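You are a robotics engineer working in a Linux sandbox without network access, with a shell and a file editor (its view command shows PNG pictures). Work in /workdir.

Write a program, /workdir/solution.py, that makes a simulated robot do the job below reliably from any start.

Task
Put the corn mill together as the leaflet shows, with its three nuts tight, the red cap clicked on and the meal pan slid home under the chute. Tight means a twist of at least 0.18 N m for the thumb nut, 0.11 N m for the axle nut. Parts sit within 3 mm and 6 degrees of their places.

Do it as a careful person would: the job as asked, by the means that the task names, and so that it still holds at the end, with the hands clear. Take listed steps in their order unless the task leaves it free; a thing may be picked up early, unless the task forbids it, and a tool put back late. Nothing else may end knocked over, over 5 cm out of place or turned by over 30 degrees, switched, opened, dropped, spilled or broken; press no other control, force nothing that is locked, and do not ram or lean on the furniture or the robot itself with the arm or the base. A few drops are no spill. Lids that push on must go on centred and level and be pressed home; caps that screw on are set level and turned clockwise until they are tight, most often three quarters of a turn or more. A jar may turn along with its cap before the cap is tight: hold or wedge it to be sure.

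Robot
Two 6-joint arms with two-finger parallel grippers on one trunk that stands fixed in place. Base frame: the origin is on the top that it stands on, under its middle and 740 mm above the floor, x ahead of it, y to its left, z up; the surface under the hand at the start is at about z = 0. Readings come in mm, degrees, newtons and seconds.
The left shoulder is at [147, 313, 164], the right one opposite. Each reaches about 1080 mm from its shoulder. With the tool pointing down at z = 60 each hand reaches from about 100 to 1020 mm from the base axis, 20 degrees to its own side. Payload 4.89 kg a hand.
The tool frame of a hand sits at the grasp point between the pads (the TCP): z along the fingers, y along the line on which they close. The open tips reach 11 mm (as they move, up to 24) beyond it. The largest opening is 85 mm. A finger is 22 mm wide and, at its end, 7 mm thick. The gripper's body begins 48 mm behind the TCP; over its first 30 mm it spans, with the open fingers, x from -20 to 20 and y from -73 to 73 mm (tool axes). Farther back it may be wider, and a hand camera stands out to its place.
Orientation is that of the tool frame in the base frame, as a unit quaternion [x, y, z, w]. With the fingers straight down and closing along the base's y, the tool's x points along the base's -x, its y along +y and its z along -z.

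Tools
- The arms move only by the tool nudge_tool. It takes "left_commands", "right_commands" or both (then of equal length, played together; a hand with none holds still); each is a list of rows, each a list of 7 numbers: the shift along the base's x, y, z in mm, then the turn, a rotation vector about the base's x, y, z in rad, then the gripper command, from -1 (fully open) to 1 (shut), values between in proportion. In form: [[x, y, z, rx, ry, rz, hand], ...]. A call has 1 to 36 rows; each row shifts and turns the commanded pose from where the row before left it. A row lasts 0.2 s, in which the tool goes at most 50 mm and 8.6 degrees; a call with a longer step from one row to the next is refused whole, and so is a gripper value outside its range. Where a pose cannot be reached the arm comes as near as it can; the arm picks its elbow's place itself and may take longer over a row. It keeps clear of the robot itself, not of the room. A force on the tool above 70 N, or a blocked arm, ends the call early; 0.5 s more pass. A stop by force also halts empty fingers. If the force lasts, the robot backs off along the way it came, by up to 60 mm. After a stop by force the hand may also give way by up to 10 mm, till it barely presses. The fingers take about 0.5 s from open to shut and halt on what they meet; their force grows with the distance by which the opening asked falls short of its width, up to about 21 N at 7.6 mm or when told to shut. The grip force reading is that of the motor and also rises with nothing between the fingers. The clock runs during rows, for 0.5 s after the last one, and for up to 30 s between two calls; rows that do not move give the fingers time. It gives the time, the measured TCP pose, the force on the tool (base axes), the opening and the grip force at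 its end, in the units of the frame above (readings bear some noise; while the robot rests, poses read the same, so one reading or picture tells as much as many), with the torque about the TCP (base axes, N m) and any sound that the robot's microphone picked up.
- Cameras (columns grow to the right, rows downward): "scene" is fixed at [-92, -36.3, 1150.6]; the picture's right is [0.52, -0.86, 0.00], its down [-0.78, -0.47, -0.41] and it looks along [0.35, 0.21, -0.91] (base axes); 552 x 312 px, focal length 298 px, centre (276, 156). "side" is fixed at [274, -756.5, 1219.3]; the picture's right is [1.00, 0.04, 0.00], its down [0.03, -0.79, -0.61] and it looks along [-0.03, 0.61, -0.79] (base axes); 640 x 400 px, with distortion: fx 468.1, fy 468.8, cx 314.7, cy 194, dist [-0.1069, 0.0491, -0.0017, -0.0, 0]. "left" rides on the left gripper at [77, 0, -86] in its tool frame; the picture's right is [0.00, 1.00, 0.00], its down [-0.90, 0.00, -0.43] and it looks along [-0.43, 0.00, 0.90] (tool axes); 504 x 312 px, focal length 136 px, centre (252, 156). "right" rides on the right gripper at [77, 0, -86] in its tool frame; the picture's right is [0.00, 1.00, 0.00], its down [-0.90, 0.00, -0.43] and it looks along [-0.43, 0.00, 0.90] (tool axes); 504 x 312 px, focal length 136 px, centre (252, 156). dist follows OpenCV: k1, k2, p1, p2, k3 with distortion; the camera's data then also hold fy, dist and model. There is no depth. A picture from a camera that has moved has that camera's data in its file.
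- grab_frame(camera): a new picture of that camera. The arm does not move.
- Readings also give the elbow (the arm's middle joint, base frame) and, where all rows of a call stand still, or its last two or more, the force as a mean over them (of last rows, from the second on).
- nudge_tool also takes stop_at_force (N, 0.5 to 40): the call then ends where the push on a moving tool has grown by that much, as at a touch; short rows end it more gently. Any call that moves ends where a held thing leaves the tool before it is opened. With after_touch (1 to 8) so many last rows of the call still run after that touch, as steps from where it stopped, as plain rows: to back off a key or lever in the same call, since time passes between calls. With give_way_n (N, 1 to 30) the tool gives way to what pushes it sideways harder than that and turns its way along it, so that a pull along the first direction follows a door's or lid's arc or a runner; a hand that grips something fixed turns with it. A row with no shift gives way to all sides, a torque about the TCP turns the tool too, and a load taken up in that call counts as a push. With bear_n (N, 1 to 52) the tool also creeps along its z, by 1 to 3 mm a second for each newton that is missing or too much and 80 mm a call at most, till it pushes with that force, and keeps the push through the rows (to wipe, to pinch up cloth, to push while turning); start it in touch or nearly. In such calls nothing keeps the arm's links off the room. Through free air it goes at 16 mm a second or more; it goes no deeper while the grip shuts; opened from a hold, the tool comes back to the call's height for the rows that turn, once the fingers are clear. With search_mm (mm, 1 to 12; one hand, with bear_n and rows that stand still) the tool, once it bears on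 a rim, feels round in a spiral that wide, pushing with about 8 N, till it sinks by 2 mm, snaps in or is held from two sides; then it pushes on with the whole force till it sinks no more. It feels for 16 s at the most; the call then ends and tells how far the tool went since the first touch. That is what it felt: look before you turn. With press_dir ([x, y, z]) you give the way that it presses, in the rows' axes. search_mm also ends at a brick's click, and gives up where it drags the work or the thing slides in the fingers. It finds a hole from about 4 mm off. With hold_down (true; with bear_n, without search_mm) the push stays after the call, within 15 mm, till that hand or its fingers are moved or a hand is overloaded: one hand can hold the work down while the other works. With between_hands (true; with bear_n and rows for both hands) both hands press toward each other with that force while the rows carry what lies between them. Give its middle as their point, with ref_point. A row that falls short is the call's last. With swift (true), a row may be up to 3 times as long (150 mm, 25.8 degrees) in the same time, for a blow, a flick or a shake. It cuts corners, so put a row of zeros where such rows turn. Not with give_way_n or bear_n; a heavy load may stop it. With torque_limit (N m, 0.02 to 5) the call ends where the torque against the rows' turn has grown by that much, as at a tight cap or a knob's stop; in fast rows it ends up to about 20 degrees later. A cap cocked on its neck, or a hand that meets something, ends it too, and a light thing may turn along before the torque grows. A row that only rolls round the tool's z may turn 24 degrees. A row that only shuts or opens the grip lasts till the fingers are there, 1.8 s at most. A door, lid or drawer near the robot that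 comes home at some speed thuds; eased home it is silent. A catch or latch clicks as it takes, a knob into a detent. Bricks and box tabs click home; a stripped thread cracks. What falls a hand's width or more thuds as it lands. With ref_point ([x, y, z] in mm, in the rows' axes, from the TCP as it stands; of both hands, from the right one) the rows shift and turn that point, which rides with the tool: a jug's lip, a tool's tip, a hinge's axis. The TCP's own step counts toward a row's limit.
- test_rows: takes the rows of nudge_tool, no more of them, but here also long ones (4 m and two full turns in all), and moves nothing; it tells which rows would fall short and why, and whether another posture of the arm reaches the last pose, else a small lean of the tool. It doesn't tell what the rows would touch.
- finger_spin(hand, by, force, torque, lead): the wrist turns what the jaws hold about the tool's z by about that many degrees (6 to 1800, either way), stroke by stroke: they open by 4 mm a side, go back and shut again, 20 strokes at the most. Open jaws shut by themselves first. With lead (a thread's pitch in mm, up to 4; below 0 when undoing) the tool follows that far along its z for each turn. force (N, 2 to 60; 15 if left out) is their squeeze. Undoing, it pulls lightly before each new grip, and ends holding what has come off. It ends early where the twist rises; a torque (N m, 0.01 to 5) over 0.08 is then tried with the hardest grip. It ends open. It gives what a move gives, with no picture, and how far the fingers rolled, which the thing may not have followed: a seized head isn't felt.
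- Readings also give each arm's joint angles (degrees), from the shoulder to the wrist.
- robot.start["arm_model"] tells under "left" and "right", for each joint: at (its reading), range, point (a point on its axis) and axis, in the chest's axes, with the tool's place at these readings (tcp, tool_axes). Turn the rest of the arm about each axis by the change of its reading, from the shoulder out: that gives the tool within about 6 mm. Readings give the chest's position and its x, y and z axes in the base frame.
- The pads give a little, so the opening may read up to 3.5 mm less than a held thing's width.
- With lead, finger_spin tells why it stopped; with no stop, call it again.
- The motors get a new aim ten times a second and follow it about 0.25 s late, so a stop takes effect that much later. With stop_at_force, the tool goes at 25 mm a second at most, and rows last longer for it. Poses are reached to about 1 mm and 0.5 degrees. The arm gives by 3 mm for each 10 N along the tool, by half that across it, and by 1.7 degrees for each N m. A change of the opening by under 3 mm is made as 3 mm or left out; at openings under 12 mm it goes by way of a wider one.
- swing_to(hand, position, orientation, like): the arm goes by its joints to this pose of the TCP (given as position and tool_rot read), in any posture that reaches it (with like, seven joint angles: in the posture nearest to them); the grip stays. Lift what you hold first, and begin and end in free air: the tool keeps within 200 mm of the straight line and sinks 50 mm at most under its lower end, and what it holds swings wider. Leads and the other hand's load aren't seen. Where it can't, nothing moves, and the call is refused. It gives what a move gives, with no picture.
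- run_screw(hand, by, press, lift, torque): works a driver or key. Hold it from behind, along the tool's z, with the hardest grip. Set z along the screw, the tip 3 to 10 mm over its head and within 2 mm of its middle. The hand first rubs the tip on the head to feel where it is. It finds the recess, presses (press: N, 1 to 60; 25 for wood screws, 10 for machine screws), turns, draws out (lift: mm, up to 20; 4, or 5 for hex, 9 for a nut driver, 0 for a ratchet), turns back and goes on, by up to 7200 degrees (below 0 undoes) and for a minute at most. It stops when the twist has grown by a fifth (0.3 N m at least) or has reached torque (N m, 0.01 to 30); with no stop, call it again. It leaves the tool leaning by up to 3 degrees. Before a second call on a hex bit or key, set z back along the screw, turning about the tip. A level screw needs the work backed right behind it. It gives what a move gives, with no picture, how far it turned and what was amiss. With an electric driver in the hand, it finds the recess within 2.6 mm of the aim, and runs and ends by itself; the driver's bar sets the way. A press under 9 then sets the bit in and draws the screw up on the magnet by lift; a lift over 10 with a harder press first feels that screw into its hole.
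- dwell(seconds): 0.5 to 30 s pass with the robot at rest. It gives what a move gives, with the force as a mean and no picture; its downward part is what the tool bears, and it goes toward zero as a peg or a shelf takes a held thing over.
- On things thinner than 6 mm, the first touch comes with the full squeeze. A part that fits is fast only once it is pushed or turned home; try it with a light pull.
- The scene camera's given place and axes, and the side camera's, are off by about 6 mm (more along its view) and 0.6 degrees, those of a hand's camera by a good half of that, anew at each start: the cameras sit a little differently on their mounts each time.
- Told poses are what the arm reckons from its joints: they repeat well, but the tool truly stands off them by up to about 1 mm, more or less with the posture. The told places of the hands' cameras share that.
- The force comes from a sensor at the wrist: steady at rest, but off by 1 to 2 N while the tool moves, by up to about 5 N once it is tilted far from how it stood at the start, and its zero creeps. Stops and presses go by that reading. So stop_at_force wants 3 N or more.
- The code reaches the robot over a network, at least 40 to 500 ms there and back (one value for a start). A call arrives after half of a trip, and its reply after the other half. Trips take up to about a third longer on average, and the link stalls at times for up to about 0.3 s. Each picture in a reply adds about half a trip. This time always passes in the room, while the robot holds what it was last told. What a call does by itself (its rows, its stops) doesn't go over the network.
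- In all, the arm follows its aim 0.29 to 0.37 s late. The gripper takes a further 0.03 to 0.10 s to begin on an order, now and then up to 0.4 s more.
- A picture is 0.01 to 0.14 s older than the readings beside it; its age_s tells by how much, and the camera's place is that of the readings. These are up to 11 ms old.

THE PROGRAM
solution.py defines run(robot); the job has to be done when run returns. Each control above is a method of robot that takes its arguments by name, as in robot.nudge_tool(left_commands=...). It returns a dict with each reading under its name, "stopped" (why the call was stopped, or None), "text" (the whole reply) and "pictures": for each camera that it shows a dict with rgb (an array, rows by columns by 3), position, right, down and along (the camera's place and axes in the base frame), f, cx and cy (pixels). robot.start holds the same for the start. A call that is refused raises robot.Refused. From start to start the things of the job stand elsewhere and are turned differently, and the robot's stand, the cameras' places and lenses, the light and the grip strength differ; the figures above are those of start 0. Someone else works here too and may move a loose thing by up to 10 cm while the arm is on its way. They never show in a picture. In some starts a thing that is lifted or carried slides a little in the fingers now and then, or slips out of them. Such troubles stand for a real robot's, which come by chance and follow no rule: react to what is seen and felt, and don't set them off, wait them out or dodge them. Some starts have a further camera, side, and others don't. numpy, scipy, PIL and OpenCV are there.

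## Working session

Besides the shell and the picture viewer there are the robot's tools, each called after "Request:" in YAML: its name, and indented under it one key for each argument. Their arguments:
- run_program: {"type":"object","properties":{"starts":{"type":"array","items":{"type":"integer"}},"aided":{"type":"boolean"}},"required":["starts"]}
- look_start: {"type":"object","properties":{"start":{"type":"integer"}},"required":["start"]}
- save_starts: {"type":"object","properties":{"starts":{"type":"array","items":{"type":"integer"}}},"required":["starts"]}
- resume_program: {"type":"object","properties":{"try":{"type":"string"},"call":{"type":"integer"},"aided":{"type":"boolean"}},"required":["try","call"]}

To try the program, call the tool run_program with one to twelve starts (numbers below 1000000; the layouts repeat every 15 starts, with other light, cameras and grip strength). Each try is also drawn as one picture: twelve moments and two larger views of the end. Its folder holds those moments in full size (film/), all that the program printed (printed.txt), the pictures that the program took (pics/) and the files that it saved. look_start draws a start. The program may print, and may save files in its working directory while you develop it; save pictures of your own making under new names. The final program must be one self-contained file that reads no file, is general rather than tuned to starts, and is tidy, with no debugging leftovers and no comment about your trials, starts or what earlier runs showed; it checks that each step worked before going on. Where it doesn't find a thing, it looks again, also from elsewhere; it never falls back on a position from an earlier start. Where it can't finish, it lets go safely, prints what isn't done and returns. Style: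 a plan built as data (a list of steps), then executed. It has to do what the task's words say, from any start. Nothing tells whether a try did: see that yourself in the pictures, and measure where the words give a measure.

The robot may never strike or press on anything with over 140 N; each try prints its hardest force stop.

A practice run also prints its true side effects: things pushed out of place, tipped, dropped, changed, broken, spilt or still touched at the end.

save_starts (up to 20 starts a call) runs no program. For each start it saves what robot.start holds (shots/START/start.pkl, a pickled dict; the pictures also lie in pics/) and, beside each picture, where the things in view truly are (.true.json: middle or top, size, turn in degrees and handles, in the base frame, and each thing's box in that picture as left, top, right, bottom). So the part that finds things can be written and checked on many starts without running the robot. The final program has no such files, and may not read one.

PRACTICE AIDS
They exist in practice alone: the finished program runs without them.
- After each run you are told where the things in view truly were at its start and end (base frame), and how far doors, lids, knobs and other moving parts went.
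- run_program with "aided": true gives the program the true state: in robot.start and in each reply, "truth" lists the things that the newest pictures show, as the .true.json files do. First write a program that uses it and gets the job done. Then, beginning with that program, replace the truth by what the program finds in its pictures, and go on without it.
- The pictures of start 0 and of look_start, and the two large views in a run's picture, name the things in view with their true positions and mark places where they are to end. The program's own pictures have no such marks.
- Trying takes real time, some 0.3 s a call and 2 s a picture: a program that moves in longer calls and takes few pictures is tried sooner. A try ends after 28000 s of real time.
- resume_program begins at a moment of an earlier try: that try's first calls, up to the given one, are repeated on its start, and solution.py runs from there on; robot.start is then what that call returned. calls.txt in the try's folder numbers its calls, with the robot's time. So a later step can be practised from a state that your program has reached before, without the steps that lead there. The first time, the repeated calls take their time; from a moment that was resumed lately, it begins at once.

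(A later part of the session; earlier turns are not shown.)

```bash
cd /workdir && ls && wc -l src/* && cat ed.py && cat src/35_vision.py
```

```text
a.txt
b.txt
ba0.py
build.py
cal018.pkl
d1.py
dev
devlib.py
e1.py
ed.py
efit.py
eq.py
kin.py
lay.py
lint.py
m0.txt
m1.txt
millfit.pkl
millfit.py
mills.pkl
mk.py
mk2.sh
mkstate.py
mock.py
partfit.py
pics
pr.py
pr2.py
pr3.py
pr4.py
pr5.py
pr6.py
pr7.py
pr8.py
runs
selfan.py
selffit.py
shots
solution.py
src
src_ctx10a
src_ctx3
src_ctx4
src_ctx5
src_ctx6
src_ctx7a
src_ctx7b
src_ctx8a
src_ctx9a
src_ctx9b
start0
t1.py
t2.py
t3.py
t4.py
t5.py
t6.py
t7.py
t8.py
t_kin.py
tidy1.py
tools.py
u1.py
u2.py
v
vt.py
w1.py
w10.py
w11.py
w12.py
w13.py
w14.py
w15.py
w16.py
w17.py
w18.py
w19.py
w2.py
w20.py
w21.py
w22.py
w23.py
w24.py
w25.py
w26.py
w27.py
w28.py
w29.py
w3.py
w30.py
w4.py
w5.py
w6.py
w7.py
w8.py
w9.py
  123 src/10_geometry.py
  214 src/20_parts.py
  245 src/30_arm.py
  124 src/32_grasp.py
  333 src/35_vision.py
   91 src/40_robot.py
  284 src/50_cell.py
  263 src/60_carry.py
  266 src/70_fit.py
   85 src/80_plan.py
 2028 total
def sub(f,a,b,n=1):
    f=next(g for g in __import__('glob').glob('/workdir/src/*.py') if g.split('/')[-1].startswith(f)) if f[0].isdigit() else f
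    s=open(f).read(); assert s.count(a)>=1,(f,a); assert n is None or s.count(a)==n,(f,a,s.count(a)); open(f,'w').write(s.replace(a,b))


# ---------------------------------------------------------------- pictures

def free_run(eye, rays, balls):
    """How far each ray runs before it meets one of the balls."""
    centres = balls[:, :3] - eye
    along = rays @ centres.T
    inside = along ** 2 - (centres ** 2).sum(1) + balls[:, 3] ** 2
    return np.where((inside > 0) & (along > 0), along - np.sqrt(abs(inside)), np.inf).min(-1)


def tinted(colours, tint):
    """How much of a tint the colours have."""
    low, high = TINT_RANGES[tint]
    return np.clip(colours @ TINTS[tint], low, high) - low


class View:
    """A hand camera's picture with its colours balanced on the wood, and how far it sees past the robot itself."""

    def __init__(self, picture, camera, body, fingers):
        self.camera, self.told = camera, pose(picture["position"])
        axes, focus = np.array([picture[axis] for axis in ("right", "down", "along")]), picture["f"]
        self.told[:3, :3] = Rotation.from_matrix(axes.T).as_matrix()
        self.lens = np.array([[focus, 0, picture["cx"] - 0.5], [0, focus, picture["cy"] - 0.5], [0, 0, 1]])
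        rgb = np.asarray(picture["rgb"], np.float32)
        red, green, blue = np.moveaxis(rgb, -1, 0)
        wood = (red > 1.03 * green) & (red < 1.4 * green) & (green > 1.12 * blue) & (green < 2 * blue) & (green > 60)
        level = np.median(rgb[wood], 0) if wood.sum() > 500 else np.array([185, 155, 110])
        self.image = cv2.GaussianBlur((rgb / level).astype(np.float32), (0, 0), 0.5)
        height, width = red.shape
        columns, rows = np.meshgrid(np.arange(1.5, width, 4), np.arange(1.5, height, 4))
        rays = unit(np.stack([columns, rows, 1 + 0 * rows], -1) @ inverse(self.lens).T @ self.frame[:3, :3].T)
        free = np.where(np.isfinite(free_run(self.eye, rays, fingers)), 0, free_run(self.eye, rays, body))
        self.steepness = cv2.resize(np.maximum(-rays[..., 2], 0).astype(np.float32), (width, height))
        self.free = cv2.resize(free, (width, height), interpolation=cv2.INTER_NEAREST)
        self.free[[0, 1, -2, -1]] = self.free[:, [0, 1, -2, -1]] = 0

    @property
    def frame(self):
        return self.told @ self.camera.correction

    @property
    def eye(self):
        return self.frame[:3, 3]

    @property
    def bare(self):
        """Where the picture has the colour of the table."""
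        red, green, blue = np.moveaxis(self.image, -1, 0)
        return (abs(red - green) < 0.13 * green) & (abs(blue - green) < 0.2 * green) & (green > 0.6)

    def project(self, points):
        rays = carry(inverse(self.frame), points) @ self.lens.T
        return rays[..., :2] / np.maximum(rays[..., 2:], 1.0)

    def shows(self, points):
        pixels = np.clip(self.project(points) + 0.5, 0, np.array(self.free.shape[::-1]) - 1).astype(int)
        return self.free[pixels[..., 1], pixels[..., 0]] > length(points - self.eye)

    def colours(self, pixels):
        return cv2.remap(self.image, pixels.astype(np.float32), None, cv2.INTER_CUBIC, borderMode=cv2.BORDER_REPLICATE)


@dataclass
class Camera:
    """How a hand camera really sits, relative to where it is told to be."""
    correction: np.ndarray = field(default_factory=pose)


def hidden(points, eye, things):
    """Which points lie behind one of the things."""
    behind = np.zeros(len(points), bool)
    for thing in things:
        if off_segment(thing.pose[:3, 3], points.mean(0), eye) < thing.kind.extent + np.ptp(points, axis=0).max():
            steps = points[:, None] + unit(eye - points)[:, None] * np.geomspace(4, 200, 28)[:, None]
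            behind |= (depth_off(thing.kind.solids, carry(inverse(thing.pose), steps)) < -0.7).any(1)
    return behind


# ---------------------------------------------------------------- fitting a shape to its edges

EDGE_TRUST = 200.0
CAMERA_FREEDOM = (3, 3, 5, 0.35, 0.35, 0.35)


class EdgeSight:
    """The edge points of a thing that one view shows, and where it shows them."""

    def __init__(self, view, thing, others=()):
        edges, points = thing.kind.edges, carry(thing.pose, thing.kind.edges[:, :3])
        facing = (unit(view.eye - points) * (edges[:, 3:5] @ thing.pose[:3, :2].T)).sum(1)
        showing = view.shows(points) & ((edges[:, 6] == ALL_ROUND) | (edges[:, 6] * (facing - 0.05) > 0))
        if showing.any():
            showing[showing] = ~hidden(points[showing], view.eye, others if thing.kind.becomes else [thing, *others])
        self.view, self.edges, self.share = view, edges[showing], showing.mean()

    def measure(self, frame, reach):
        """The points, how far (px) the picture's edge lies outside each, its contrast, and px per mm of their shift."""
        view, points = self.view, carry(frame, self.edges[:, :3])
        normals = self.edges[:, 3:5] @ frame[:3, :2].T
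        pixels = view.project(points)
        slopes = (view.project(points[:, None] + 0.01 * np.eye(3)) - pixels[:, None]) / 0.01
        along = unit(np.einsum("nk,nkj->nj", np.cross(frame[:3, 2], normals), slopes))
        across = along[:, ::-1] * [1, -1]
        across *= np.sign(np.einsum("nk,nkj,nj->n", normals, slopes, across))[:, None]
        offsets = np.arange(-reach - 1, reach + 1.01, 0.25)
        colours, tints = view.colours(pixels[:, None] + offsets[:, None] * across[:, None]), self.edges[:, 5]
        profile = np.where(tints[:, None] == NOT_BLACK, tinted(colours, NOT_BLACK),
                           np.einsum("nsc,nc->ns", colours, TINTS[tints.astype(int)]))
        drop, offsets = profile[:, :-6] - profile[:, 6:], offsets[3:-3]
        peaked = (drop[:, 1:-1] >= drop[:, :-2]) & (drop[:, 1:-1] > drop[:, 2:])
        best = 1 + np.argmax(peaked * drop[:, 1:-1] * np.exp(-0.5 * (offsets[1:-1] / reach) ** 2), 1)
        before, peak, after = (drop[np.arange(len(best)), best + k] for k in (-1, 0, 1))
        bend = np.maximum(2 * peak - before - after, 1e-6)
        offset = offsets[best] + np.clip(0.125 * (after - before) / bend, -0.25, 0.25)
        contrast = np.clip((peak - 0.06) / 0.3, 0, 1) * peaked[np.arange(len(best)), best - 1]
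        return points, offset, contrast, np.einsum("nkj,nj->nk", slopes, across)


def sensitivity(frame, points, gains):
    """Pixels per mm and per degree, for shifts and turns of points about a frame's own axes."""
    gains = gains @ frame[:3, :3]
    return np.hstack([gains, np.radians(np.cross(carry(inverse(frame), points), gains))])


def fit(thing, views, freedom, others=(), reach=3.0, pivot=None, camera=None):
    """The thing moved onto its edges in the views, with how well it then matches.

    freedom gives the likely shifts and turns along the axes of the pivot frame (its own by default).
    With a camera, that camera's correction is fitted along with it.
    """
    pivot = thing.pose if pivot is None else pivot
    spread = np.array([*freedom, *(CAMERA_FREEDOM if camera else ())], float) + 1e-3
    change, placed = np.zeros(len(spread)), thing
    if camera:
        change[6:] = [*camera.correction[:3, 3], *np.degrees(turn_between(pose(), camera.correction))]
    for turn, width in enumerate((reach, reach, (reach + 1.25) / 2, 1.5, 1.25, 1.25)):
        if turn in (0, 3):
            sights = [sight for sight in (EdgeSight(view, placed, others) for view in views) if len(sight.edges)]
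            if not sights:
                return replace(thing, match=0.0)
        normal, pull, agreement = np.diag(spread ** -2), -change / spread ** 2, []
        for sight in sights:
            points, offset, contrast, gains = sight.measure(placed.pose, round(width * 4) / 4)
            rows = sensitivity(pivot, points, gains)
            if camera:
                rows = np.hstack([rows, -sensitivity(sight.view.frame, points, gains)])
            weight = contrast / (1 + (offset / (0.35 * width)) ** 2) ** 2 * EDGE_TRUST / max(len(points), 30)
            normal, pull = normal + rows.T @ (rows * weight[:, None]), pull + rows.T @ (weight * offset)
            agreement.append(contrast * np.exp(-(offset / 0.7) ** 2))
        change += np.linalg.solve(normal, pull)
        placed = replace(thing, pose=pivot @ small_pose(change) @ inverse(pivot) @ thing.pose)
        if camera:
            camera.correction = small_pose(change[6:])
    agreement = np.concatenate(agreement)
    one_view = np.where(thing.kind.edges[:, 6] == ALL_ROUND, 1, 0.5).sum()
    return replace(placed, match=agreement.sum() / max(len(agreement), one_view))


def standing(kind, shift=8.0, turn=8.0, rise=0.0):
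    """The freedom of a thing that stands level."""
    return shift, shift, rise, 0, 0, turn if kind.period else 0


# ---------------------------------------------------------------- finding things on the table

IN_REACH = np.array([[-200.0, -900], [800, 900]])
FOUND = 0.3
FEET = [drum(76, 0, 100, (60, 420)), drum(76, 0, 100, (60, -420)), *STAND]


def around(frames, reach, table=IN_REACH):
    """The oblong piece of the table round some frames."""
    places = np.array([frame[:2, 3] for frame in frames])
    return np.clip([places.min(0) - reach, places.max(0) + reach], *table)


class Map:
    """The views laid over one another on level planes, on a grid of the table."""

    def __init__(self, views, cell, blockers=(), area=IN_REACH):
        self.views, self.cell, self.layers, self.corner = views, cell, {}, area[0]
        self.size = tuple(np.ceil((area[1] - area[0]) / cell).astype(int))
        self.weights = []
        for view in views:
            clear = cv2.erode(np.isinf(view.free).astype(np.uint8), np.ones((13, 13)))
            for corners in (corners for thing in blockers for corners in outlines(thing)):
                cv2.fillConvexPoly(clear, cv2.convexHull(np.clip(view.project(corners), -3e3, 3e3).astype(np.int32)), 0)
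            self.weights.append(clear * view.steepness ** 8 * np.float32(300 / max(view.eye[2], 200)) ** 2)
        columns, rows = np.meshgrid(*map(np.arange, self.size))
        ground = np.dstack([self.corner[0] + cell * columns, self.corner[1] + cell * rows, 5 + 0 * rows])
        self.free = depth_off(FEET, ground) > 12
        for thing in blockers:
            self.free &= depth_off(thing.kind.solids[:1], carry(inverse(thing.pose), ground)) > 6

    def overlay(self, z, amounts):
        """The mean at that height of an amount that is given for each view's pixels, and where it is seen at all."""
        total = np.zeros((*self.size[::-1], 2), np.float32)
        grid = np.array([[self.cell, 0, self.corner[0]], [0, self.cell, self.corner[1]], [0, 0, z], [0, 0, 1]])
        for view, weight, amount in zip(self.views, self.weights, amounts):
            total += cv2.warpPerspective(np.dstack([amount * weight, weight]).astype(np.float32),
                                         view.lens @ inverse(view.frame)[:3] @ grid, self.size,
                                         flags=cv2.INTER_LINEAR | cv2.WARP_INVERSE_MAP)
        seen = total[..., 1] > 0.01
        return np.where(seen, total[..., 0] / (total[..., 1] + 1e-9), 0), seen

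    def layer(self, z, tint):
        if (z, tint) not in self.layers:
            self.layers[z, tint] = self.overlay(z, (tinted(view.image, tint) for view in self.views))
        return self.layers[z, tint]

    def table_top(self):
        """The lower and the upper corner of the largest stretch of bare wood, well inside its edges."""
        bare, _ = self.overlay(0, (view.bare for view in self.views))
        wide = cv2.morphologyEx((bare > 0.6).astype(np.uint8), cv2.MORPH_OPEN, np.ones((int(30 / self.cell),) * 2))
        patches = cv2.connectedComponentsWithStats(wide)[2][1:]
        x, y, width, height, _ = max(patches, key=lambda patch: patch[cv2.CC_STAT_AREA])
        return self.corner + self.cell * np.array([[x, y], [x + width, y + height]]) + [[40], [-40]]

    def contrast(self, edges, yaw, inset):
        """For each place, how much more of their tint lies inside than outside edges of one height and tint."""
        z, tint = edges[0, 2], int(edges[0, 5])
        amount, seen = self.layer(z, tint)
        half, score = int((length(edges[:, :2]).max() + inset) / self.cell) + 2, 0
        for way, unseen in ((1, 0), (-1, tinted(np.ones(3), tint) + 0.3)):
            points = (edges[:, :2] - way * inset * edges[:, 3:5]) @ pose(yaw=yaw)[:2, :2].T
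            columns, rows = np.round(points / self.cell).astype(int).T + half
            kernel = np.zeros((2 * half + 1,) * 2, np.float32)
            np.add.at(kernel, (rows, columns), way / len(edges))
            score += cv2.filter2D(amount + np.float32(unseen) * ~seen, -1, kernel, borderType=cv2.BORDER_REPLICATE)
        return score

    def candidates(self, kind, count):
        """The poses at which the kind's edges fit best; a small thing has to show all of them."""
        edges = kind.edges[kind.edges[:, 6] != NEAR_SIDE]
        groups = [edges[(edges[:, 2] == z) & (edges[:, 5] == tint)] for z, tint in np.unique(edges[:, [2, 5]], axis=0)]
        shares = np.array([len(group) / len(edges) for group in groups], np.float32)[:, None, None]
        span = length(edges[:, :2]).max()
        inset = np.clip(span / 25, 2.6, 6)
        best, best_yaw = np.full(self.size[::-1], -1.0), np.zeros(self.size[::-1])
        for yaw in np.arange(0, kind.period or 1, min(np.degrees(1.6 * inset / span), 15)):
            scores = np.array([self.contrast(group, yaw, inset) for group in groups])
            score = (np.clip(scores, 0, 1) ** shares).prod(0) if span < 60 else (scores * shares).sum(0)
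            best_yaw[score > best] = yaw
            best = np.maximum(best, score)
        best[~self.free] = -1
        found = []
        for _ in range(count):
            row, column = np.unravel_index(best.argmax(), best.shape)
            at = self.corner + self.cell * np.array([column, row])
            found.append(Thing(kind, pose((*at, 0), best_yaw[row, column]), best[row, column]))
            cv2.circle(best, (int(column), int(row)), int(max(span, 20) / self.cell), -1, -1)
        return found


def outlines(thing):
    """For each of a thing's solids, points whose hull encloses it."""
    ring = np.stack([np.cos(np.arange(12) * np.pi / 6), np.sin(np.arange(12) * np.pi / 6)], -1)
    for x, y, half_x, half_y, r0, r1, z0, z1, _ in thing.kind.solids:
        corners = (x, y) + np.sign(ring.round(3)) * (half_x, half_y)
        rims = [np.c_[corners + (radius + 2) * ring, np.full(12, z)] for radius, z in ((r0, z0), (r1, z1))]
        yield carry(thing.pose, np.vstack(rims))


def best_views(thing, views, count, others=()):
    """The views that show a thing largest and most from above."""
    middle, points = carry(thing.pose, (0, 0, thing.kind.height)), carry(thing.pose, thing.kind.edges[::5, :3])
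    worth = [(view.shows(points) & ~hidden(points, view.eye, others)).mean() * unit(view.eye - middle)[2] ** 2
             / length(view.eye - middle) for view in views]
    return [views[k] for k in np.argsort(worth)[::-1][:count] if worth[k] > 0.3 * max(worth)]


def crowd(a, b):
    """Whether two things would have to share room."""
    if gap(a.pose, b.pose) > a.kind.radius + b.kind.radius:
        return False
    small, large = sorted((a, b), key=lambda thing: thing.kind.radius)
    ground = small.kind.balls[small.kind.balls[:, 2] < 5, :3] * [1, 1, 0.6]
    return depth_off(large.kind.solids, carry(inverse(large.pose) @ small.pose, ground)).min() < 1


def spot_parts(views, wanted, known, area, fallen=False):
    """The best matches for a list of kinds, in the room that the known things leave; with fallen, any way up."""
    table, guesses = Map(views, 2.0, known, area), []
    for kind in [*dict.fromkeys(wanted), *(kind for kind in FALLEN if fallen and kind.part in wanted)]:
        candidates = table.candidates(kind, kind.count + (2 if kind.radius > 40 else 6))
        for guess, yaw in itertools.product(candidates, range(0, kind.period, 90) if kind.becomes else [0]):
            if guess.match > 0.05:
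                turned = replace(guess, pose=guess.pose @ pose(yaw=yaw), upset=fallen and guess.kind.part in STUBBY)
                guesses.append(fit(turned, best_views(guess, views, 4, known), standing(kind), known, reach=2))
    found, wanted = [], [kind.part for kind in wanted]
    for guess in sorted(guesses, key=lambda guess: -guess.match - 0.1 * (guess.kind.part.radius > 40)):
        if guess.match > FOUND and guess.kind.part in wanted and not any(crowd(guess, near) for near in found + known):
            found.append(guess)
            wanted.remove(guess.kind.part)
    return found


# ---------------------------------------------------------------- telling which way up a stubby part is

LIKE_ENOUGH, STANDING_BONUS = 0.8, 0.008


def resemblance(thing, view):
    """How well a drawing of a stubby part, lit from above and with a dark bore, matches its look in a view."""
    solids, bore, tint = STUBBY[thing.kind.part]
    frame = thing.pose @ thing.kind.upright
    middle, half = carry(frame, (0, 0, thing.kind.part.height / 2)), int(thing.kind.part.radius) + 10
    way = unit(middle - view.eye)
    aside = unit(np.cross(way, view.frame[:3, 1]))
    screen = middle + np.mgrid[-half:half + 1, -half:half + 1].T @ [aside, np.cross(way, aside)]
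    inner = screen[3:-3, 3:-3, None]
    rays = carry(inverse(frame), inner + unit(inner - view.eye) * np.arange(-16, 16, 0.7)[:, None])
    depth = depth_off(solids, rays)
    hits = np.take_along_axis(rays, np.maximum(depth, 0).argmin(-1)[..., None, None], 2)[:, :, 0]
    facing_up = depth_off(solids, hits + frame[2, :3] / 2) - depth_off(solids, hits - frame[2, :3] / 2)
    shade = np.clip(0.5 - depth.min(-1), 0, 1) * (depth_off([bore], hits) > 0) * (1 + facing_up)
    drawing = cv2.GaussianBlur(shade.astype(np.float32), (0, 0), 1.45 * length(middle - view.eye) / view.lens[0, 0])
    return cv2.matchTemplate(tinted(view.colours(view.project(screen)), tint), drawing, cv2.TM_CCOEFF_NORMED).max()


def way_up(thing, views):
    """The stubby part put the way up and round that is most like its look in the views."""
    part, choices = thing.kind.part, []
    for kind in (kind for kind in (part, *FALLEN) if kind.part is part):
        on_side = kind.becomes is part
        for yaw in range(0, 360, 15) if on_side else [0]:
            choice = Thing(kind, pose(thing.pose[:3, 3], yaw))
            choice.match = np.mean([resemblance(choice, view) for view in views]) + STANDING_BONUS * (not on_side)
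            choices.append(choice)
    return max(choices, key=lambda choice: choice.match)
```

```bash
cd /workdir && cat src/50_cell.py
```

```text
# ---------------------------------------------------------------- the work place

# Camera places (x, y on the arm's own side, z), with the hand's yaw and tilt, for looking over the table.
SURVEY = [(400, 130, 300, 0, 0), (170, 150, 300, 0, 10), (250, 350, 300, 0, 20), (430, 420, 300, 0, 0),
          (230, 580, 300, 0, 25)]
FURTHER = [(100, 620, 300, 60, 20), (400, 600, 300, 0, 0), (560, 330, 340, 180, 0), (330, 250, 280, 90, 0),
           (120, 220, 280, 0, 25), (200, 20, 300, 0, 10), (400, 0, 320, 180, 0)]
# Tool places (x, z) and yaws over the mill, for calibrating a camera.
CALIBRATION = [(0, 215, 0), (0, 215, 90), (0, 215, 180), (0, 215, 270), (100, 140, 0), (-100, 140, 180)]
# The tool's distances and leans for looking round a place on the table, and at a part from close by.
ROUND = [(165, 0), (250, 0), (230, 25), (230, -25)]
CLOSE = [(58, -15), (60, 0), (90, 0), (90, 25), (130, 0), *ROUND]
MOVED_BY, BOUNCED_BY = 150.0, 220.0
LOOKS = 6


def camera_over(at, yaw, tilt):
    """The tool pose that puts the hand's camera at a point."""
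    tool = pose(yaw=yaw, pitch=180 + tilt)
    return shifted(tool, np.array(at) - carry(tool, CAMERA_AT))


@dataclass
class Load:
    """A part in the fingers, with its pose in the tool frame and the pose in which it stood."""
    kind: Kind
    pose: np.ndarray
    origin: np.ndarray

    @property
    def balls(self):
        return np.c_[carry(self.pose, self.kind.balls[:, :3]), self.kind.balls[:, 3]]


class Cell:
    """The robot and what it knows of the things round it."""

    def __init__(self, robot):
        self.robot, self.readings = robot, dict(robot.start)
        self.arms = {side: Arm(robot, side, self.readings) for side in SIDES}
        self.cameras = {side: Camera() for side in SIDES}
        self.mill = self.leaflet = self.table = None
        self.mill_for, self.loose, self.fitted, self.table_points, self.attempted, self.lost = {}, [], [], [], [], []

    @property
    def fixed(self):
        return [thing for thing in (self.mill, self.leaflet, *self.fitted) if thing]

    @property
    def things(self):
        return self.fixed + self.loose

    @property
    def joints(self):
        return {side: arm.joints for side, arm in self.arms.items()}

    @property
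    def unfitted(self):
        return [kind for kind in PARTS for _ in range(kind.count - sum(thing.kind is kind for thing in self.fitted))]

    def part(self, kind):
        return next(thing for thing in self.fitted if thing.kind is kind)

    def others(self, thing):
        return [other for other in self.things if other is not thing]

    def space(self, side, without=None):
        return Space(side, self.others(without), self.arms[OTHER[side]].joints)

    def view(self, side, picture):
        arm, other = self.arms[side], self.arms[OTHER[side]]
        return View(picture, self.cameras[side], *robot_balls(side, arm.joints, other.joints, arm.width))

    def look(self, side):
        return self.view(side, self.robot.grab_frame(camera=side)["pictures"][side])

    def path(self, side, goal):
        """A free path to a tool pose or to joint angles; None if there is none."""
        arm = self.arms[side]
        joints = joints_for(side, goal)[0] if np.ndim(goal) == 2 else goal
        opening, load = (arm.width, arm.load.balls) if arm.load else (arm.opening, None)
        return self.space(side).route(arm.joints, joints, opening, load)

    def travel(self, side, path):
        arm = self.arms[side]
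        if path is None:
            raise Setback(f"the {side} arm has no free path")
        stopped = len(path) and arm.follow([*path, path[-1]])
        if stopped:
            raise Setback(f"the {side} arm did not arrive: {stopped}")

    def go(self, side, goal):
        self.travel(side, self.path(side, goal))

    def retreat_for(self, side, park):
        """The posture that an arm has to be in for the other one to reach its park; None if none will do."""
        arm, other = self.arms[side], self.arms[OTHER[side]]
        for retreat in (arm.joints, *(parked(side, *place) for place in PARKS)):
            if (Space(other.side, self.things, retreat).route(other.joints, park, other.opening) is not None
                    and self.path(side, retreat) is not None):
                return retreat
        return None

    def make_way(self, side, park=None):
        """Parks the other arm, so that this one can work."""
        park = parked(OTHER[side]) if park is None else park
        retreat = self.retreat_for(side, park)
        if retreat is None:
            raise Setback("the arms are in each other's way")
        self.go(side, retreat)
        self.go(OTHER[side], park)

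    def has_paths(self, plan, shift):
        """Whether the arm can get to the part, and with it to its goal shifted by so much."""
        thing, side, opening = plan.thing, plan.side, open_width(plan.thing.kind)
        retreat, space = self.retreat_for(side, plan.park), Space(side, self.others(thing), plan.park)
        if retreat is None:
            return False
        over_part = joints_for(side, hover(space, thing.pose @ plan.grasp, opening))[0]
        over_goal = joints_for(side, shifted(plan.goal @ plan.grasp, shift))[0]
        load = Load(thing.kind, inverse(plan.grasp), thing.pose)
        return (Space(side, self.things, plan.park).route(retreat, over_part, opening) is not None
                and space.route(over_part, over_goal, thing.kind.hold.width, load.balls) is not None)

    def path_to_part(self, plan):
        """Gets both arms ready for a plan; returns the path to over its part, or None if the robot can't reach it."""
        side, arm, grasp = plan.side, self.arms[plan.side], plan.thing.pose @ plan.grasp
        self.make_way(side, plan.park)
        arm.open_to(open_width(plan.thing.kind))
        over = hover(self.space(side, plan.thing), grasp, arm.opening)
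        path = self.path(side, over)
        return path if path is not None and arm.can_follow([*path, *line(over, grasp, 25)]) else None

    def choose(self, plans, shift):
        """Takes the hand over a part by the best plan that is unlike those that came to nothing; None if none works."""
        plans, blocked = [plan for plan in plans if sum(plan.likeness(other) == 1 for other in self.attempted) < 3], []
        for _ in range(min(len(plans), 16)):
            plan = max(plans, key=lambda plan: plan.worth - 3 * sum(map(plan.likeness, self.attempted))
                       - 8 * sum(plan.likeness(other) for other in blocked if np.allclose(other.park, plan.park)))
            path = self.path_to_part(plan) if self.has_paths(plan, shift) else None
            if path is not None:
                self.attempted.append(plan)
                self.travel(plan.side, path)
                return plan
            blocked.append(plan)
            plans = [other for other in plans if other is not plan]
        return None

    def look_from(self, side, tools, count=np.inf):
        """Views from those of the tool poses that can be reached, up to a count."""
        views = []
        for tool in tools:
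            if len(views) < count and self.space(side).room_at(tool, self.arms[side].opening)[0] > 8:
                try:
                    self.go(side, tool)
                    views.append(self.look(side))
                except Setback:
                    continue
        return views

    def look_over(self, side, places):
        """Views from camera places on the arm's own side."""
        sign = SIDES[side]
        return self.look_from(side, [camera_over((x, y * sign, z), yaw * sign, tilt) for x, y, z, yaw, tilt in places])

    def look_round(self, side, at, choices, count):
        """Views of a place on the table, from all sides and at the first distances and leans that can be reached."""
        self.arms[side].open_to(FULL_OPENING)
        return self.look_from(side, [pose((*at, 0), yaw, 180 + tilt) @ pose((0, 0, -back))
                                     for back, tilt in choices for yaw in (0, 90, 180, 270)], count)

    def find_mill(self):
        """Finds the mill and the leaflet that stands behind it."""
        views = [self.view(side, self.robot.start["pictures"][side]) for side in SIDES]
        for side, y in (("left", 0), ("left", 250), ("right", 250), (None, None)):
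            table = Map(views, 4.0)
            mill = table.candidates(MILL, 1)[0]
            leaflets = [found for found in table.candidates(LEAFLET, 8) if gap(found.pose, mill.pose) < 400]
            if mill.match > (0.33 if side else 0.2) and leaflets and leaflets[0].match > 0.5:
                self.mill, self.leaflet = replace(mill, doubt=8), replace(leaflets[0], doubt=10)
                return
            if side:
                self.make_way(side)
                views += self.look_over(side, [(330, y, 470, 0, 0)])
        raise Stuck("the mill and its leaflet were not found")

    def calibrate(self, side):
        """Finds how the hand's camera sits and where the mill is for this arm; returns the views that it took."""
        self.make_way(side)
        tools = np.array([self.mill.pose @ pose((x, 0, z), yaw, 180) for x, z, yaw in CALIBRATION])
        near = self.look_from(side, tools[np.argsort(-np.nan_to_num(joints_for(side, tools)[:, 5]))])
        wide, camera, fits = self.look_over(side, SURVEY), self.cameras[side], []
        closer = Map(near, 3.0, area=around([self.mill.pose], 240)).candidates(MILL, 1)[0]
        for mill in (self.mill, closer, replace(closer, pose=closer.pose @ pose(yaw=180))):
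            camera.correction = pose()
            for views, reach in ((near, 5), (near + wide[:2], 2)):
                mill = fit(mill, views, standing(MILL, rise=0.7), reach=reach, camera=camera)
            fits.append((mill, camera.correction))
        mill, camera.correction = max(fits, key=lambda found: found[0].match)
        if len(near) < 3 or mill.match < 0.4:
            raise Stuck(f"the {side} camera could not be calibrated on the mill")
        self.mill_for[side], self.mill = mill.pose, replace(mill, doubt=0)
        return near + wide

    def prepare(self):
        """Calibrates both cameras and finds everything."""
        self.find_mill()
        views = [view for side in SIDES for view in self.calibrate(side)]
        leaflet = fit(self.leaflet, best_views(self.leaflet, views, 5), standing(LEAFLET), reach=4)
        self.leaflet = replace(leaflet, doubt=3) if leaflet.match > 0.4 else self.leaflet
        self.table = Map(views, 4.0, [self.mill]).table_top()
        self.survey(views)
        self.table_points = [thing.pose[:2, 3] for thing in self.things]

    def survey(self, views=()):
        """Finds the loose parts in the views, and looks from other places while any is missing."""
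        views, fallen = list(views), not views
        rounds = [(side, places) for places in ((FURTHER,) if views else (SURVEY, FURTHER)) for side in SIDES]
        for side, places in [*rounds, (None, None)]:
            if len(views) > len(SURVEY):
                self.loose = spot_parts(views, self.unfitted, self.fixed, self.table, fallen)
                if len(self.loose) == len(self.unfitted):
                    return
            if side:
                self.make_way(side)
                views += self.look_over(side, places)

    def search(self, side, kind, places):
        """Looks for a lost part, standing or fallen, round the places where it was."""
        stops = np.linspace(places[0][:2, 3], places[-1][:2, 3], int(gap(places[0], places[-1]) / 150) + 1)
        views = [view for stop in stops for view in self.look_round(side, stop, ROUND, 4 if len(stops) < 3 else 2)]
        self.loose += spot_parts(views, [kind.part], self.things, around(places, BOUNCED_BY, self.table), fallen=True)

    def inspect(self, thing):
        """Looks at a stubby part from close by and from all sides, to tell which way up it is."""
        views = []
        for side in sorted(SIDES, key=lambda side: -SIDES[side] * thing.pose[1, 3]):
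            if len(views) < 3:
                self.make_way(side)
                views += self.look_round(side, thing.pose[:2, 3], CLOSE, 4)
        self.loose.remove(thing)
        area = around([thing.pose], MOVED_BY, self.table)
        for seen in [*spot_parts(views, [thing.kind.part], self.things, area, fallen=True), thing]:
            showing = best_views(seen, views, 4, self.things)
            if showing and (placed := way_up(seen, showing)).match > LIKE_ENOUGH:
                self.loose.append(replace(placed, upset=gap(seen.pose, thing.pose) > 40))
                return

    def find(self, kind):
        """The loose parts of a kind, standing ones first, once it is known where and how they lie."""
        for _ in range(LOOKS):
            parts = [thing for thing in self.loose if thing.kind.part is kind]
            upset = [thing for thing in parts if thing.upset]
            if upset:
                self.inspect(upset[0])
            elif parts:
                return sorted(parts, key=lambda thing: thing.kind is not kind)
            else:
                self.survey()
        raise Stuck(f"the {kind.name} was not found")

    def review(self, side, view, target):
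        """Follows the loose parts in a view to where they are now; says whether the target is still in its place."""
        in_place = False
        for thing in sorted(self.loose, key=lambda thing: thing is not target):
            others = self.others(thing)
            in_sight = gap(thing.pose, target.pose) < 220 and EdgeSight(view, thing, others).share >= 0.9
            if thing is not target and not in_sight:
                continue
            seen = fit(thing, [view], standing(thing.kind), others)
            if seen.match > FOUND:
                in_place |= thing is target
            else:
                area = around([thing.pose], MOVED_BY + thing.kind.radius, self.table)
                found = spot_parts([view], [thing.kind], others, area)
                if not found and thing is target:
                    self.loose.remove(thing)
                    self.lost.append((side, thing.kind, [thing.pose]))
                    raise Setback(f"the {thing.kind.name} is no longer where it was")
                seen = found[0] if found else thing
            thing.pose = seen.pose
        return in_place
```

```bash
cd /workdir && cat src/60_carry.py src/80_plan.py
```

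```text
# ---------------------------------------------------------------- taking and setting down

TOUCH, TUG = 4.0, 14.0


def holds(arm):
    """Whether the fingers stand as wide as the part that they should be holding."""
    return arm.load is not None and arm.load.kind.hold.width - 4.5 < arm.width < arm.load.kind.hold.width + 3


def held_pose(arm):
    return arm.pose @ arm.load.pose


def foot_of(arm):
    """The height of the held part's foot."""
    return held_pose(arm)[2, 3]


def tool_for(arm, part_pose):
    """The tool pose that puts the held part in a pose."""
    return part_pose @ inverse(arm.load.pose)


def come_down(arm, over, goal, gently):
    """Goes down the line from over to goal, feeling its way over the last stretch; returns whether it met something."""
    if arm.aim[2, 3] > goal[2, 3] + gently + 5 and arm.move(toward(goal, over, gently), 30):
        return True
    return bool(arm.move(goal, 5, stop_at_force=TOUCH + 1))


def pick(cell, plan):
    """Grips the part under the hand and lifts it."""
    side, thing, kind = plan.side, plan.thing, plan.thing.kind
    arm, views = cell.arms[side], [cell.look(side)]
    if not cell.review(side, views[0], thing):
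        raise Setback(f"the {kind.name} has been moved")
    grasp, space = thing.pose @ plan.grasp, cell.space(side, thing)
    if room_over(space, grasp[None], arm.opening).max() < -2:
        raise Setback(f"something is in the way of the {kind.name}")
    over = hover(space, grasp, arm.opening)
    if come_down(arm, over, grasp, kind.height - kind.hold.low + 8):
        raise Setback(f"the fingers met something over the {kind.name}")
    views.append(cell.look(side))
    seen = fit(thing, views, standing(kind, rise=0.5), cell.others(thing))
    if kind in LOOKALIKE:
        tell_apart(cell, thing, seen, views)
    if seen.match < FOUND or gap(seen.pose, thing.pose) > FINGER_ROOM / 2:
        raise Setback(f"the {kind.name} is not between the fingers")
    arm.open_to(0)
    held = squared_up(inverse(arm.pose) @ seen.pose, plan.grasp, kind)
    arm.load = Load(kind, held, arm.pose @ held)
    cell.loose.remove(thing)
    if not holds(arm):
        raise Setback(f"the {kind.name} was not gripped")
    eased = toward(grasp, over, 12)
    stopped = arm.follow([*line(grasp, eased, 6), *line(eased, over, 30)])
    if stopped or not holds(arm):
        raise Setback(f"the {kind.name} did not come up with the hand")
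    check_hold(arm, cell.look(side))


def tell_apart(cell, thing, seen, views):
    """Swaps a part's name with its lookalike's if close views show that they were mixed up."""
    rival = fit(replace(thing, kind=LOOKALIKE[thing.kind]), views, standing(thing.kind, rise=0.5), cell.others(thing))
    twins = [other for other in cell.loose if other.kind is rival.kind]
    if twins and rival.match > seen.match:
        min(twins, key=lambda other: other.match).kind = thing.kind
        thing.kind, thing.pose, thing.match = rival.kind, rival.pose, 1.0
        raise Setback(f"that is a {rival.kind.name}")


def squared_up(held, grasp, kind):
    """A part's pose in the tool frame once the closing pads have centred it, and turned it if it has flats."""
    if kind.hold.spots == Hold.spots:
        return shifted(held, (0, -held[1, 3], 0))
    held = inverse(grasp) @ pose((grasp @ held)[:3, 3])
    return shifted(held, (0, -carry(held, (grasp[0, 3], 0, 0))[1], 0))


def seen_in_fingers(arm, view, slide, freedom):
    """The held part fitted in a view, beginning that far down the fingers, and how far down it then lies."""
    kind, held = arm.load.kind, held_pose(arm)
    pads = arm.pose @ pose((0, 0, tip_reach(kind.hold.width) - 4))
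    swing = 3.0 if kind.radius > 40 else 0.5
    guess = Thing(kind, shifted(held, slide * pads[:3, 2]))
    seen = fit(guess, [view], (0.3, 0.2, freedom, 0, swing, 0.3), reach=5, pivot=pads)
    return seen, (inverse(pads) @ seen.pose @ inverse(held) @ pads)[2, 3]


def check_hold(arm, view):
    """Makes sure that the held part has not slid far down the fingers."""
    (near, _), *lower = (seen_in_fingers(arm, view, slide, 2.5) for slide in (0, 7, 14, 21))
    far, slide = max(lower, key=lambda found: found[0].match)
    if slide > 5 and far.match > max(near.match + 0.1, FOUND):
        arm.load.pose = inverse(arm.pose) @ far.pose
        raise Setback(f"the {arm.load.kind.name} has slid down the fingers")


def measure_load(cell, side):
    """Looks at the held part, which may have slid or swung a little between the pads; returns the view."""
    arm, view = cell.arms[side], cell.look(side)
    check_hold(arm, view)
    (slid, slide), (in_place, _) = (seen_in_fingers(arm, view, 0, freedom) for freedom in (2.5, 0.1))
    if not holds(arm) or slid.match < 0.08:
        raise Setback(f"the {arm.load.kind.name} does not sit in the fingers as it did")
    arm.load.pose = inverse(arm.pose) @ (slid if slide > 2 else in_place).pose
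    return view


def let_go(cell, side):
    """Opens the fingers and draws them straight up."""
    arm = cell.arms[side]
    kind, arm.load = arm.load.kind, None
    arm.open_to(max(kind.hold.width + 10, arm.width + 6))
    withdraw(cell, side)


def withdraw(cell, side):
    """Raises the hand clear of whatever stands under it; says whether it came up freely."""
    arm = cell.arms[side]
    arm.aim, options = arm.pose, {}
    if gap(arm.aim, cell.mill.pose) < 130:
        top = max(thing.pose[2, 3] + thing.kind.height for thing in [cell.mill, *cell.fitted])
        foot = foot_of(arm) if arm.load else arm.aim[2, 3] - tip_reach(arm.width)
        goal, options = raised(arm.aim, max(top + 12 - foot, 0)), {"stop_at_force": TUG} if arm.load else {}
    else:
        goal = hover(cell.space(side), arm.aim, arm.width) if arm.aim[2, 3] < TRAVEL_HEIGHT - 30 else arm.aim
    eased = raised(arm.aim, 1)
    return goal[2, 3] < eased[2, 3] or not arm.follow([eased, *line(eased, goal, 25), goal], **options)


def set_down(cell, side, goal):
    """Stands the held part on the table, pressing a large one level if it has swung in the fingers; returns it."""
    arm = cell.arms[side]
    kind = arm.load.kind
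    tool = tool_for(arm, goal)
    over = hover(cell.space(side), tool, open_width(kind))
    path = cell.path(side, over)
    cell.travel(side, cell.path(side, toward(tool, over, 70)) if path is None else path)
    if not come_down(arm, over, raised(tool, 8), 25):
        arm.move(raised(tool, -22), 2, stop_at_force=TOUCH)
    if kind.radius > 40 and foot_of(arm) > 5:
        arm.move(tool, 2, stop_at_force=TUG)
    if not holds(arm) or foot_of(arm) > 15:
        raise Setback(f"the {kind.name} did not reach the table")
    let_go(cell, side)
    cell.loose.append(Thing(kind, goal))
    return cell.loose[-1]


def free_spots(cell, thing):
    """Poses on the table, between the things that stood on it, with the most room round the part first."""
    hull = cv2.convexHull(np.array(cell.table_points, np.float32))
    places = [(x, y, 0) for x in range(150, 500, 20) for y in range(-400, 401, 20)
              if cv2.pointPolygonTest(hull, (x, y), True) > 25]
    yaws = [0] if thing.kind.any_way_round else range(0, thing.kind.period, 45)
    spots = np.array([pose(at, yaw) for at in places for yaw in yaws])
    ground = balls_at(spots, thing.kind.balls[thing.kind.balls[:, 2] < 5])[..., :3]
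    room = depth_off(FEET, ground).min(1) - 60
    for other in cell.others(thing):
        room = np.minimum(room, depth_off(other.kind.solids, carry(inverse(other.pose), ground)).min(1))
    worth = np.minimum(room, 60) - length(spots[:, :2, 3] - thing.pose[:2, 3]) / 40
    chosen = []
    for spot in spots[room > 22][np.argsort(-worth[room > 22])]:
        if len(chosen) < 24 and all(gap(spot, other) > 45 or spot[:, 0] @ other[:, 0] < 0.1 for other in chosen):
            chosen.append(spot)
    return chosen


def turns_of(kind, spot):
    """The ways round in which a part can stand at a spot."""
    return np.array([spot @ pose(yaw=yaw) for yaw in range(0, 360, 30 if kind.any_way_round else kind.period)])


def stage(cell, thing, suits=lambda moved: True):
    """Moves a part to a free spot that suits, with the hand leaning if need be; says whether it found a way."""
    spots = list(itertools.islice((spot for spot in free_spots(cell, thing) if suits(replace(thing, pose=spot))), 5))
    for tilt in TILTS if spots else ():
        goals = np.vstack([turns_of(thing.kind, spot) for spot in spots])
        plan = cell.choose(carries(thing, cell.things, cell.joints, goals, rises(70), tilt), 70 * UP)
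        if plan:
            pick(cell, plan)
            set_down(cell, plan.side, plan.goal)
            return True
    return False


def upright_carries(cell, thing, things, tilt):
    """The ways to give a fallen part its quarter turn on the way to a free spot."""
    kind = thing.kind.part
    goals = [turns_of(kind, spot) @ inverse(thing.kind.turn) for spot in free_spots(cell, Thing(kind, thing.pose))[:4]]
    return carries(thing, things, cell.joints, np.vstack(goals), rises(70), tilt) if goals else []


def stand_up(cell, thing):
    """Takes a fallen part with the hand leaning one way and sets it down leaning the other; says whether it could."""
    kind, frames = thing.kind, alike(thing.kind, thing.pose)
    for tilt in RIGHTING_TILTS:
        choices = [upright_carries(cell, replace(thing, pose=frame), cell.others(thing), tilt) for frame in frames]
        for plans in sorted(filter(None, choices), key=lambda plans: -max(plan.worth for plan in plans))[:3]:
            thing.pose = plans[0].thing.pose
            plan = cell.choose([replace(plan, thing=thing) for plan in plans], 70 * UP)
            if plan:
                pick(cell, plan)
                arm, goal = cell.arms[plan.side], plan.goal @ kind.turn
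                arm.load = Load(kind.becomes, arm.load.pose @ kind.turn, goal)
                set_down(cell, plan.side, goal).upset = kind.part in STUBBY
                return True
    return False


def hindrances(cell, part):
    """The loose things that stand in the way of the best grasps that a part would have without them."""
    kind, others = part.kind, [thing for thing in cell.loose if thing is not part]

    def blocks(thing, plan):
        space = Space(plan.side, [thing], plan.park)
        return room_over(space, (part.pose @ plan.grasp)[None], open_width(kind)).max() <= 0

    for tilt in TILTS:
        plans = carries(part, cell.fixed, cell.joints, part.pose[None], rises(70), tilt)
        blocking = [[thing for thing in others if blocks(thing, plan)]
                    for plan in sorted(plans, key=lambda plan: -plan.worth)[:8]]
        if any(blocking):
            return list(dict.fromkeys(thing for things in sorted(blocking, key=len) for thing in things))
    return []


def put_back(cell, side):
    """Stands the held part where it came from or, failing that, on a free spot."""
    arm = cell.arms[side]
    kind, origin = arm.load.kind, arm.load.origin
    goals = [pose((*origin[:2, 3], 0), yaw_of(origin))]
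    for spot in free_spots(cell, Thing(kind, origin))[:6]:
        turns = turns_of(kind, spot)
        room = room_along(cell.space(side), tool_for(arm, turns), rises(70), open_width(kind))
        if room.max() > 3:
            goals.append(turns[room.argmax()])
    for goal in goals:
        try:
            return set_down(cell, side, goal)
        except Setback:
            if not holds(arm):
                raise
            withdraw(cell, side)
    raise Stuck(f"there is no room to put the {kind.name} down")


def clear_hands(cell):
    """Gets both hands empty and clear of the things."""
    for side, arm in cell.arms.items():
        if arm.load and not holds(arm):
            cell.lost.append((side, arm.load.kind, [arm.load.origin, held_pose(arm)]))
            let_go(cell, side)
        elif not withdraw(cell, side) and arm.load:
            name = arm.load.kind.name
            let_go(cell, side)
            raise Stuck(f"the {name} is jammed on the mill")
        elif arm.load:
            put_back(cell, side)


# ---------------------------------------------------------------- the job

STUDS = (STUD_SPAN, -STUD_SPAN)
PLAN = [
    Step(PAN, slide_in, (-73, 0, 10)),
    Step(THRUST_RING, drop_on, (0, 0, 63), AXLE_TOP, lowest=121),
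    Step(SLEEVE, slip_on, (0, 0, 71), AXLE_TOP),
    Step(CONE, drop_on, (0, 0, 74), AXLE_TOP, lowest=124),
    Step(WORM, slip_on, (0, 0, 98), AXLE_TOP),
    Step(BURR_RING, slip_on, (0, 0, 80), AXLE_TOP, yaw=90),
    Step(HOPPER, slip_on, (0, 0, 92), AXLE_TOP, yaw=90),
    *(Step(SPACER, slip_on, (0, y, 97), STUD_TOP) for y in STUDS),
    *(Step(THUMB_NUT, screw_on, (0, y, 105), STUD_TOP, lowest=111, pitch=1.0, twist=0.18) for y in STUDS),
    Step(COLLAR, slip_on, (0, 0, 136), AXLE_TOP),
    Step(CRANK, slip_on, (0, 0, 152), AXLE_TOP),
    Step(AXLE_NUT, screw_on, (0, 0, 173), AXLE_TOP, lowest=180, pitch=1.25, twist=0.11),
    Step(GRIP, slip_on, (PIN_SPAN, 0, 161), PIN_TOP),
    Step(CAP, click_on, (PIN_SPAN, 0, 202), PIN_TOP, lowest=205),
]
ATTEMPTS, MOVES = 10, 8


def fetch(cell, step):
    """Takes the step's part in a grasp in which it can be fitted; returns the side of the arm that holds it."""
    seats, shifts = alike(step.kind, step.seat_pose(cell.mill.pose)), step.shifts(cell.mill.pose)

    def plans_for(thing, things):
        if thing.kind.becomes:
            return upright_carries(cell, thing, things, RIGHTING_TILTS[0])
        return carries(thing, things, cell.joints, seats, shifts, all_round=step.pitch > 0)

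    for _ in range(MOVES):
        parts = cell.find(step.kind)
        plans = [plan for part in parts if part.kind is step.kind for plan in plans_for(part, cell.things)]
        plan = cell.choose(plans, shifts[-1])
        if plan:
            pick(cell, plan)
            return plan.side
        if not (any(stand_up(cell, part) for part in parts if part.kind.becomes)
                or any(stage(cell, part, lambda moved: plans_for(moved, cell.others(part))) for part in parts)
                or any(stage(cell, thing) for thing in hindrances(cell, parts[0]))):
            break
    raise Stuck(f"the {step.kind.name} cannot be reached")


def carry_out(cell, step):
    """Does one step, beginning it anew after each setback; returns the side of the arm that did it."""
    cell.attempted.clear()
    for attempt in range(ATTEMPTS):
        try:
            if attempt:
                clear_hands(cell)
            while cell.lost:
                cell.search(*cell.lost.pop())
            side = fetch(cell, step)
            cell.fitted.append(Thing(step.kind, step.skill(cell, side, step), doubt=0))
            return side
        except Setback as setback:
            print(f"{step.kind.name}: {setback}")
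    raise Stuck(f"the {step.kind.name} could not be fitted")


def stand_back(cell):
    """Leaves both hands empty and away from the mill."""
    try:
        clear_hands(cell)
        for side in SIDES:
            cell.make_way(side)
    except (Stuck, Setback) as reason:
        print(f"The hands could not be parked: {reason}")


def run(robot):
    cell, todo = Cell(robot), list(PLAN)
    try:
        cell.prepare()
        while todo:
            carry_out(cell, todo[0])
            todo.pop(0)
    except (Stuck, Setback) as reason:
        print(f"Not done: {', '.join(step.kind.name for step in todo)} ({reason})")
    if cell.mill:
        stand_back(cell)
```

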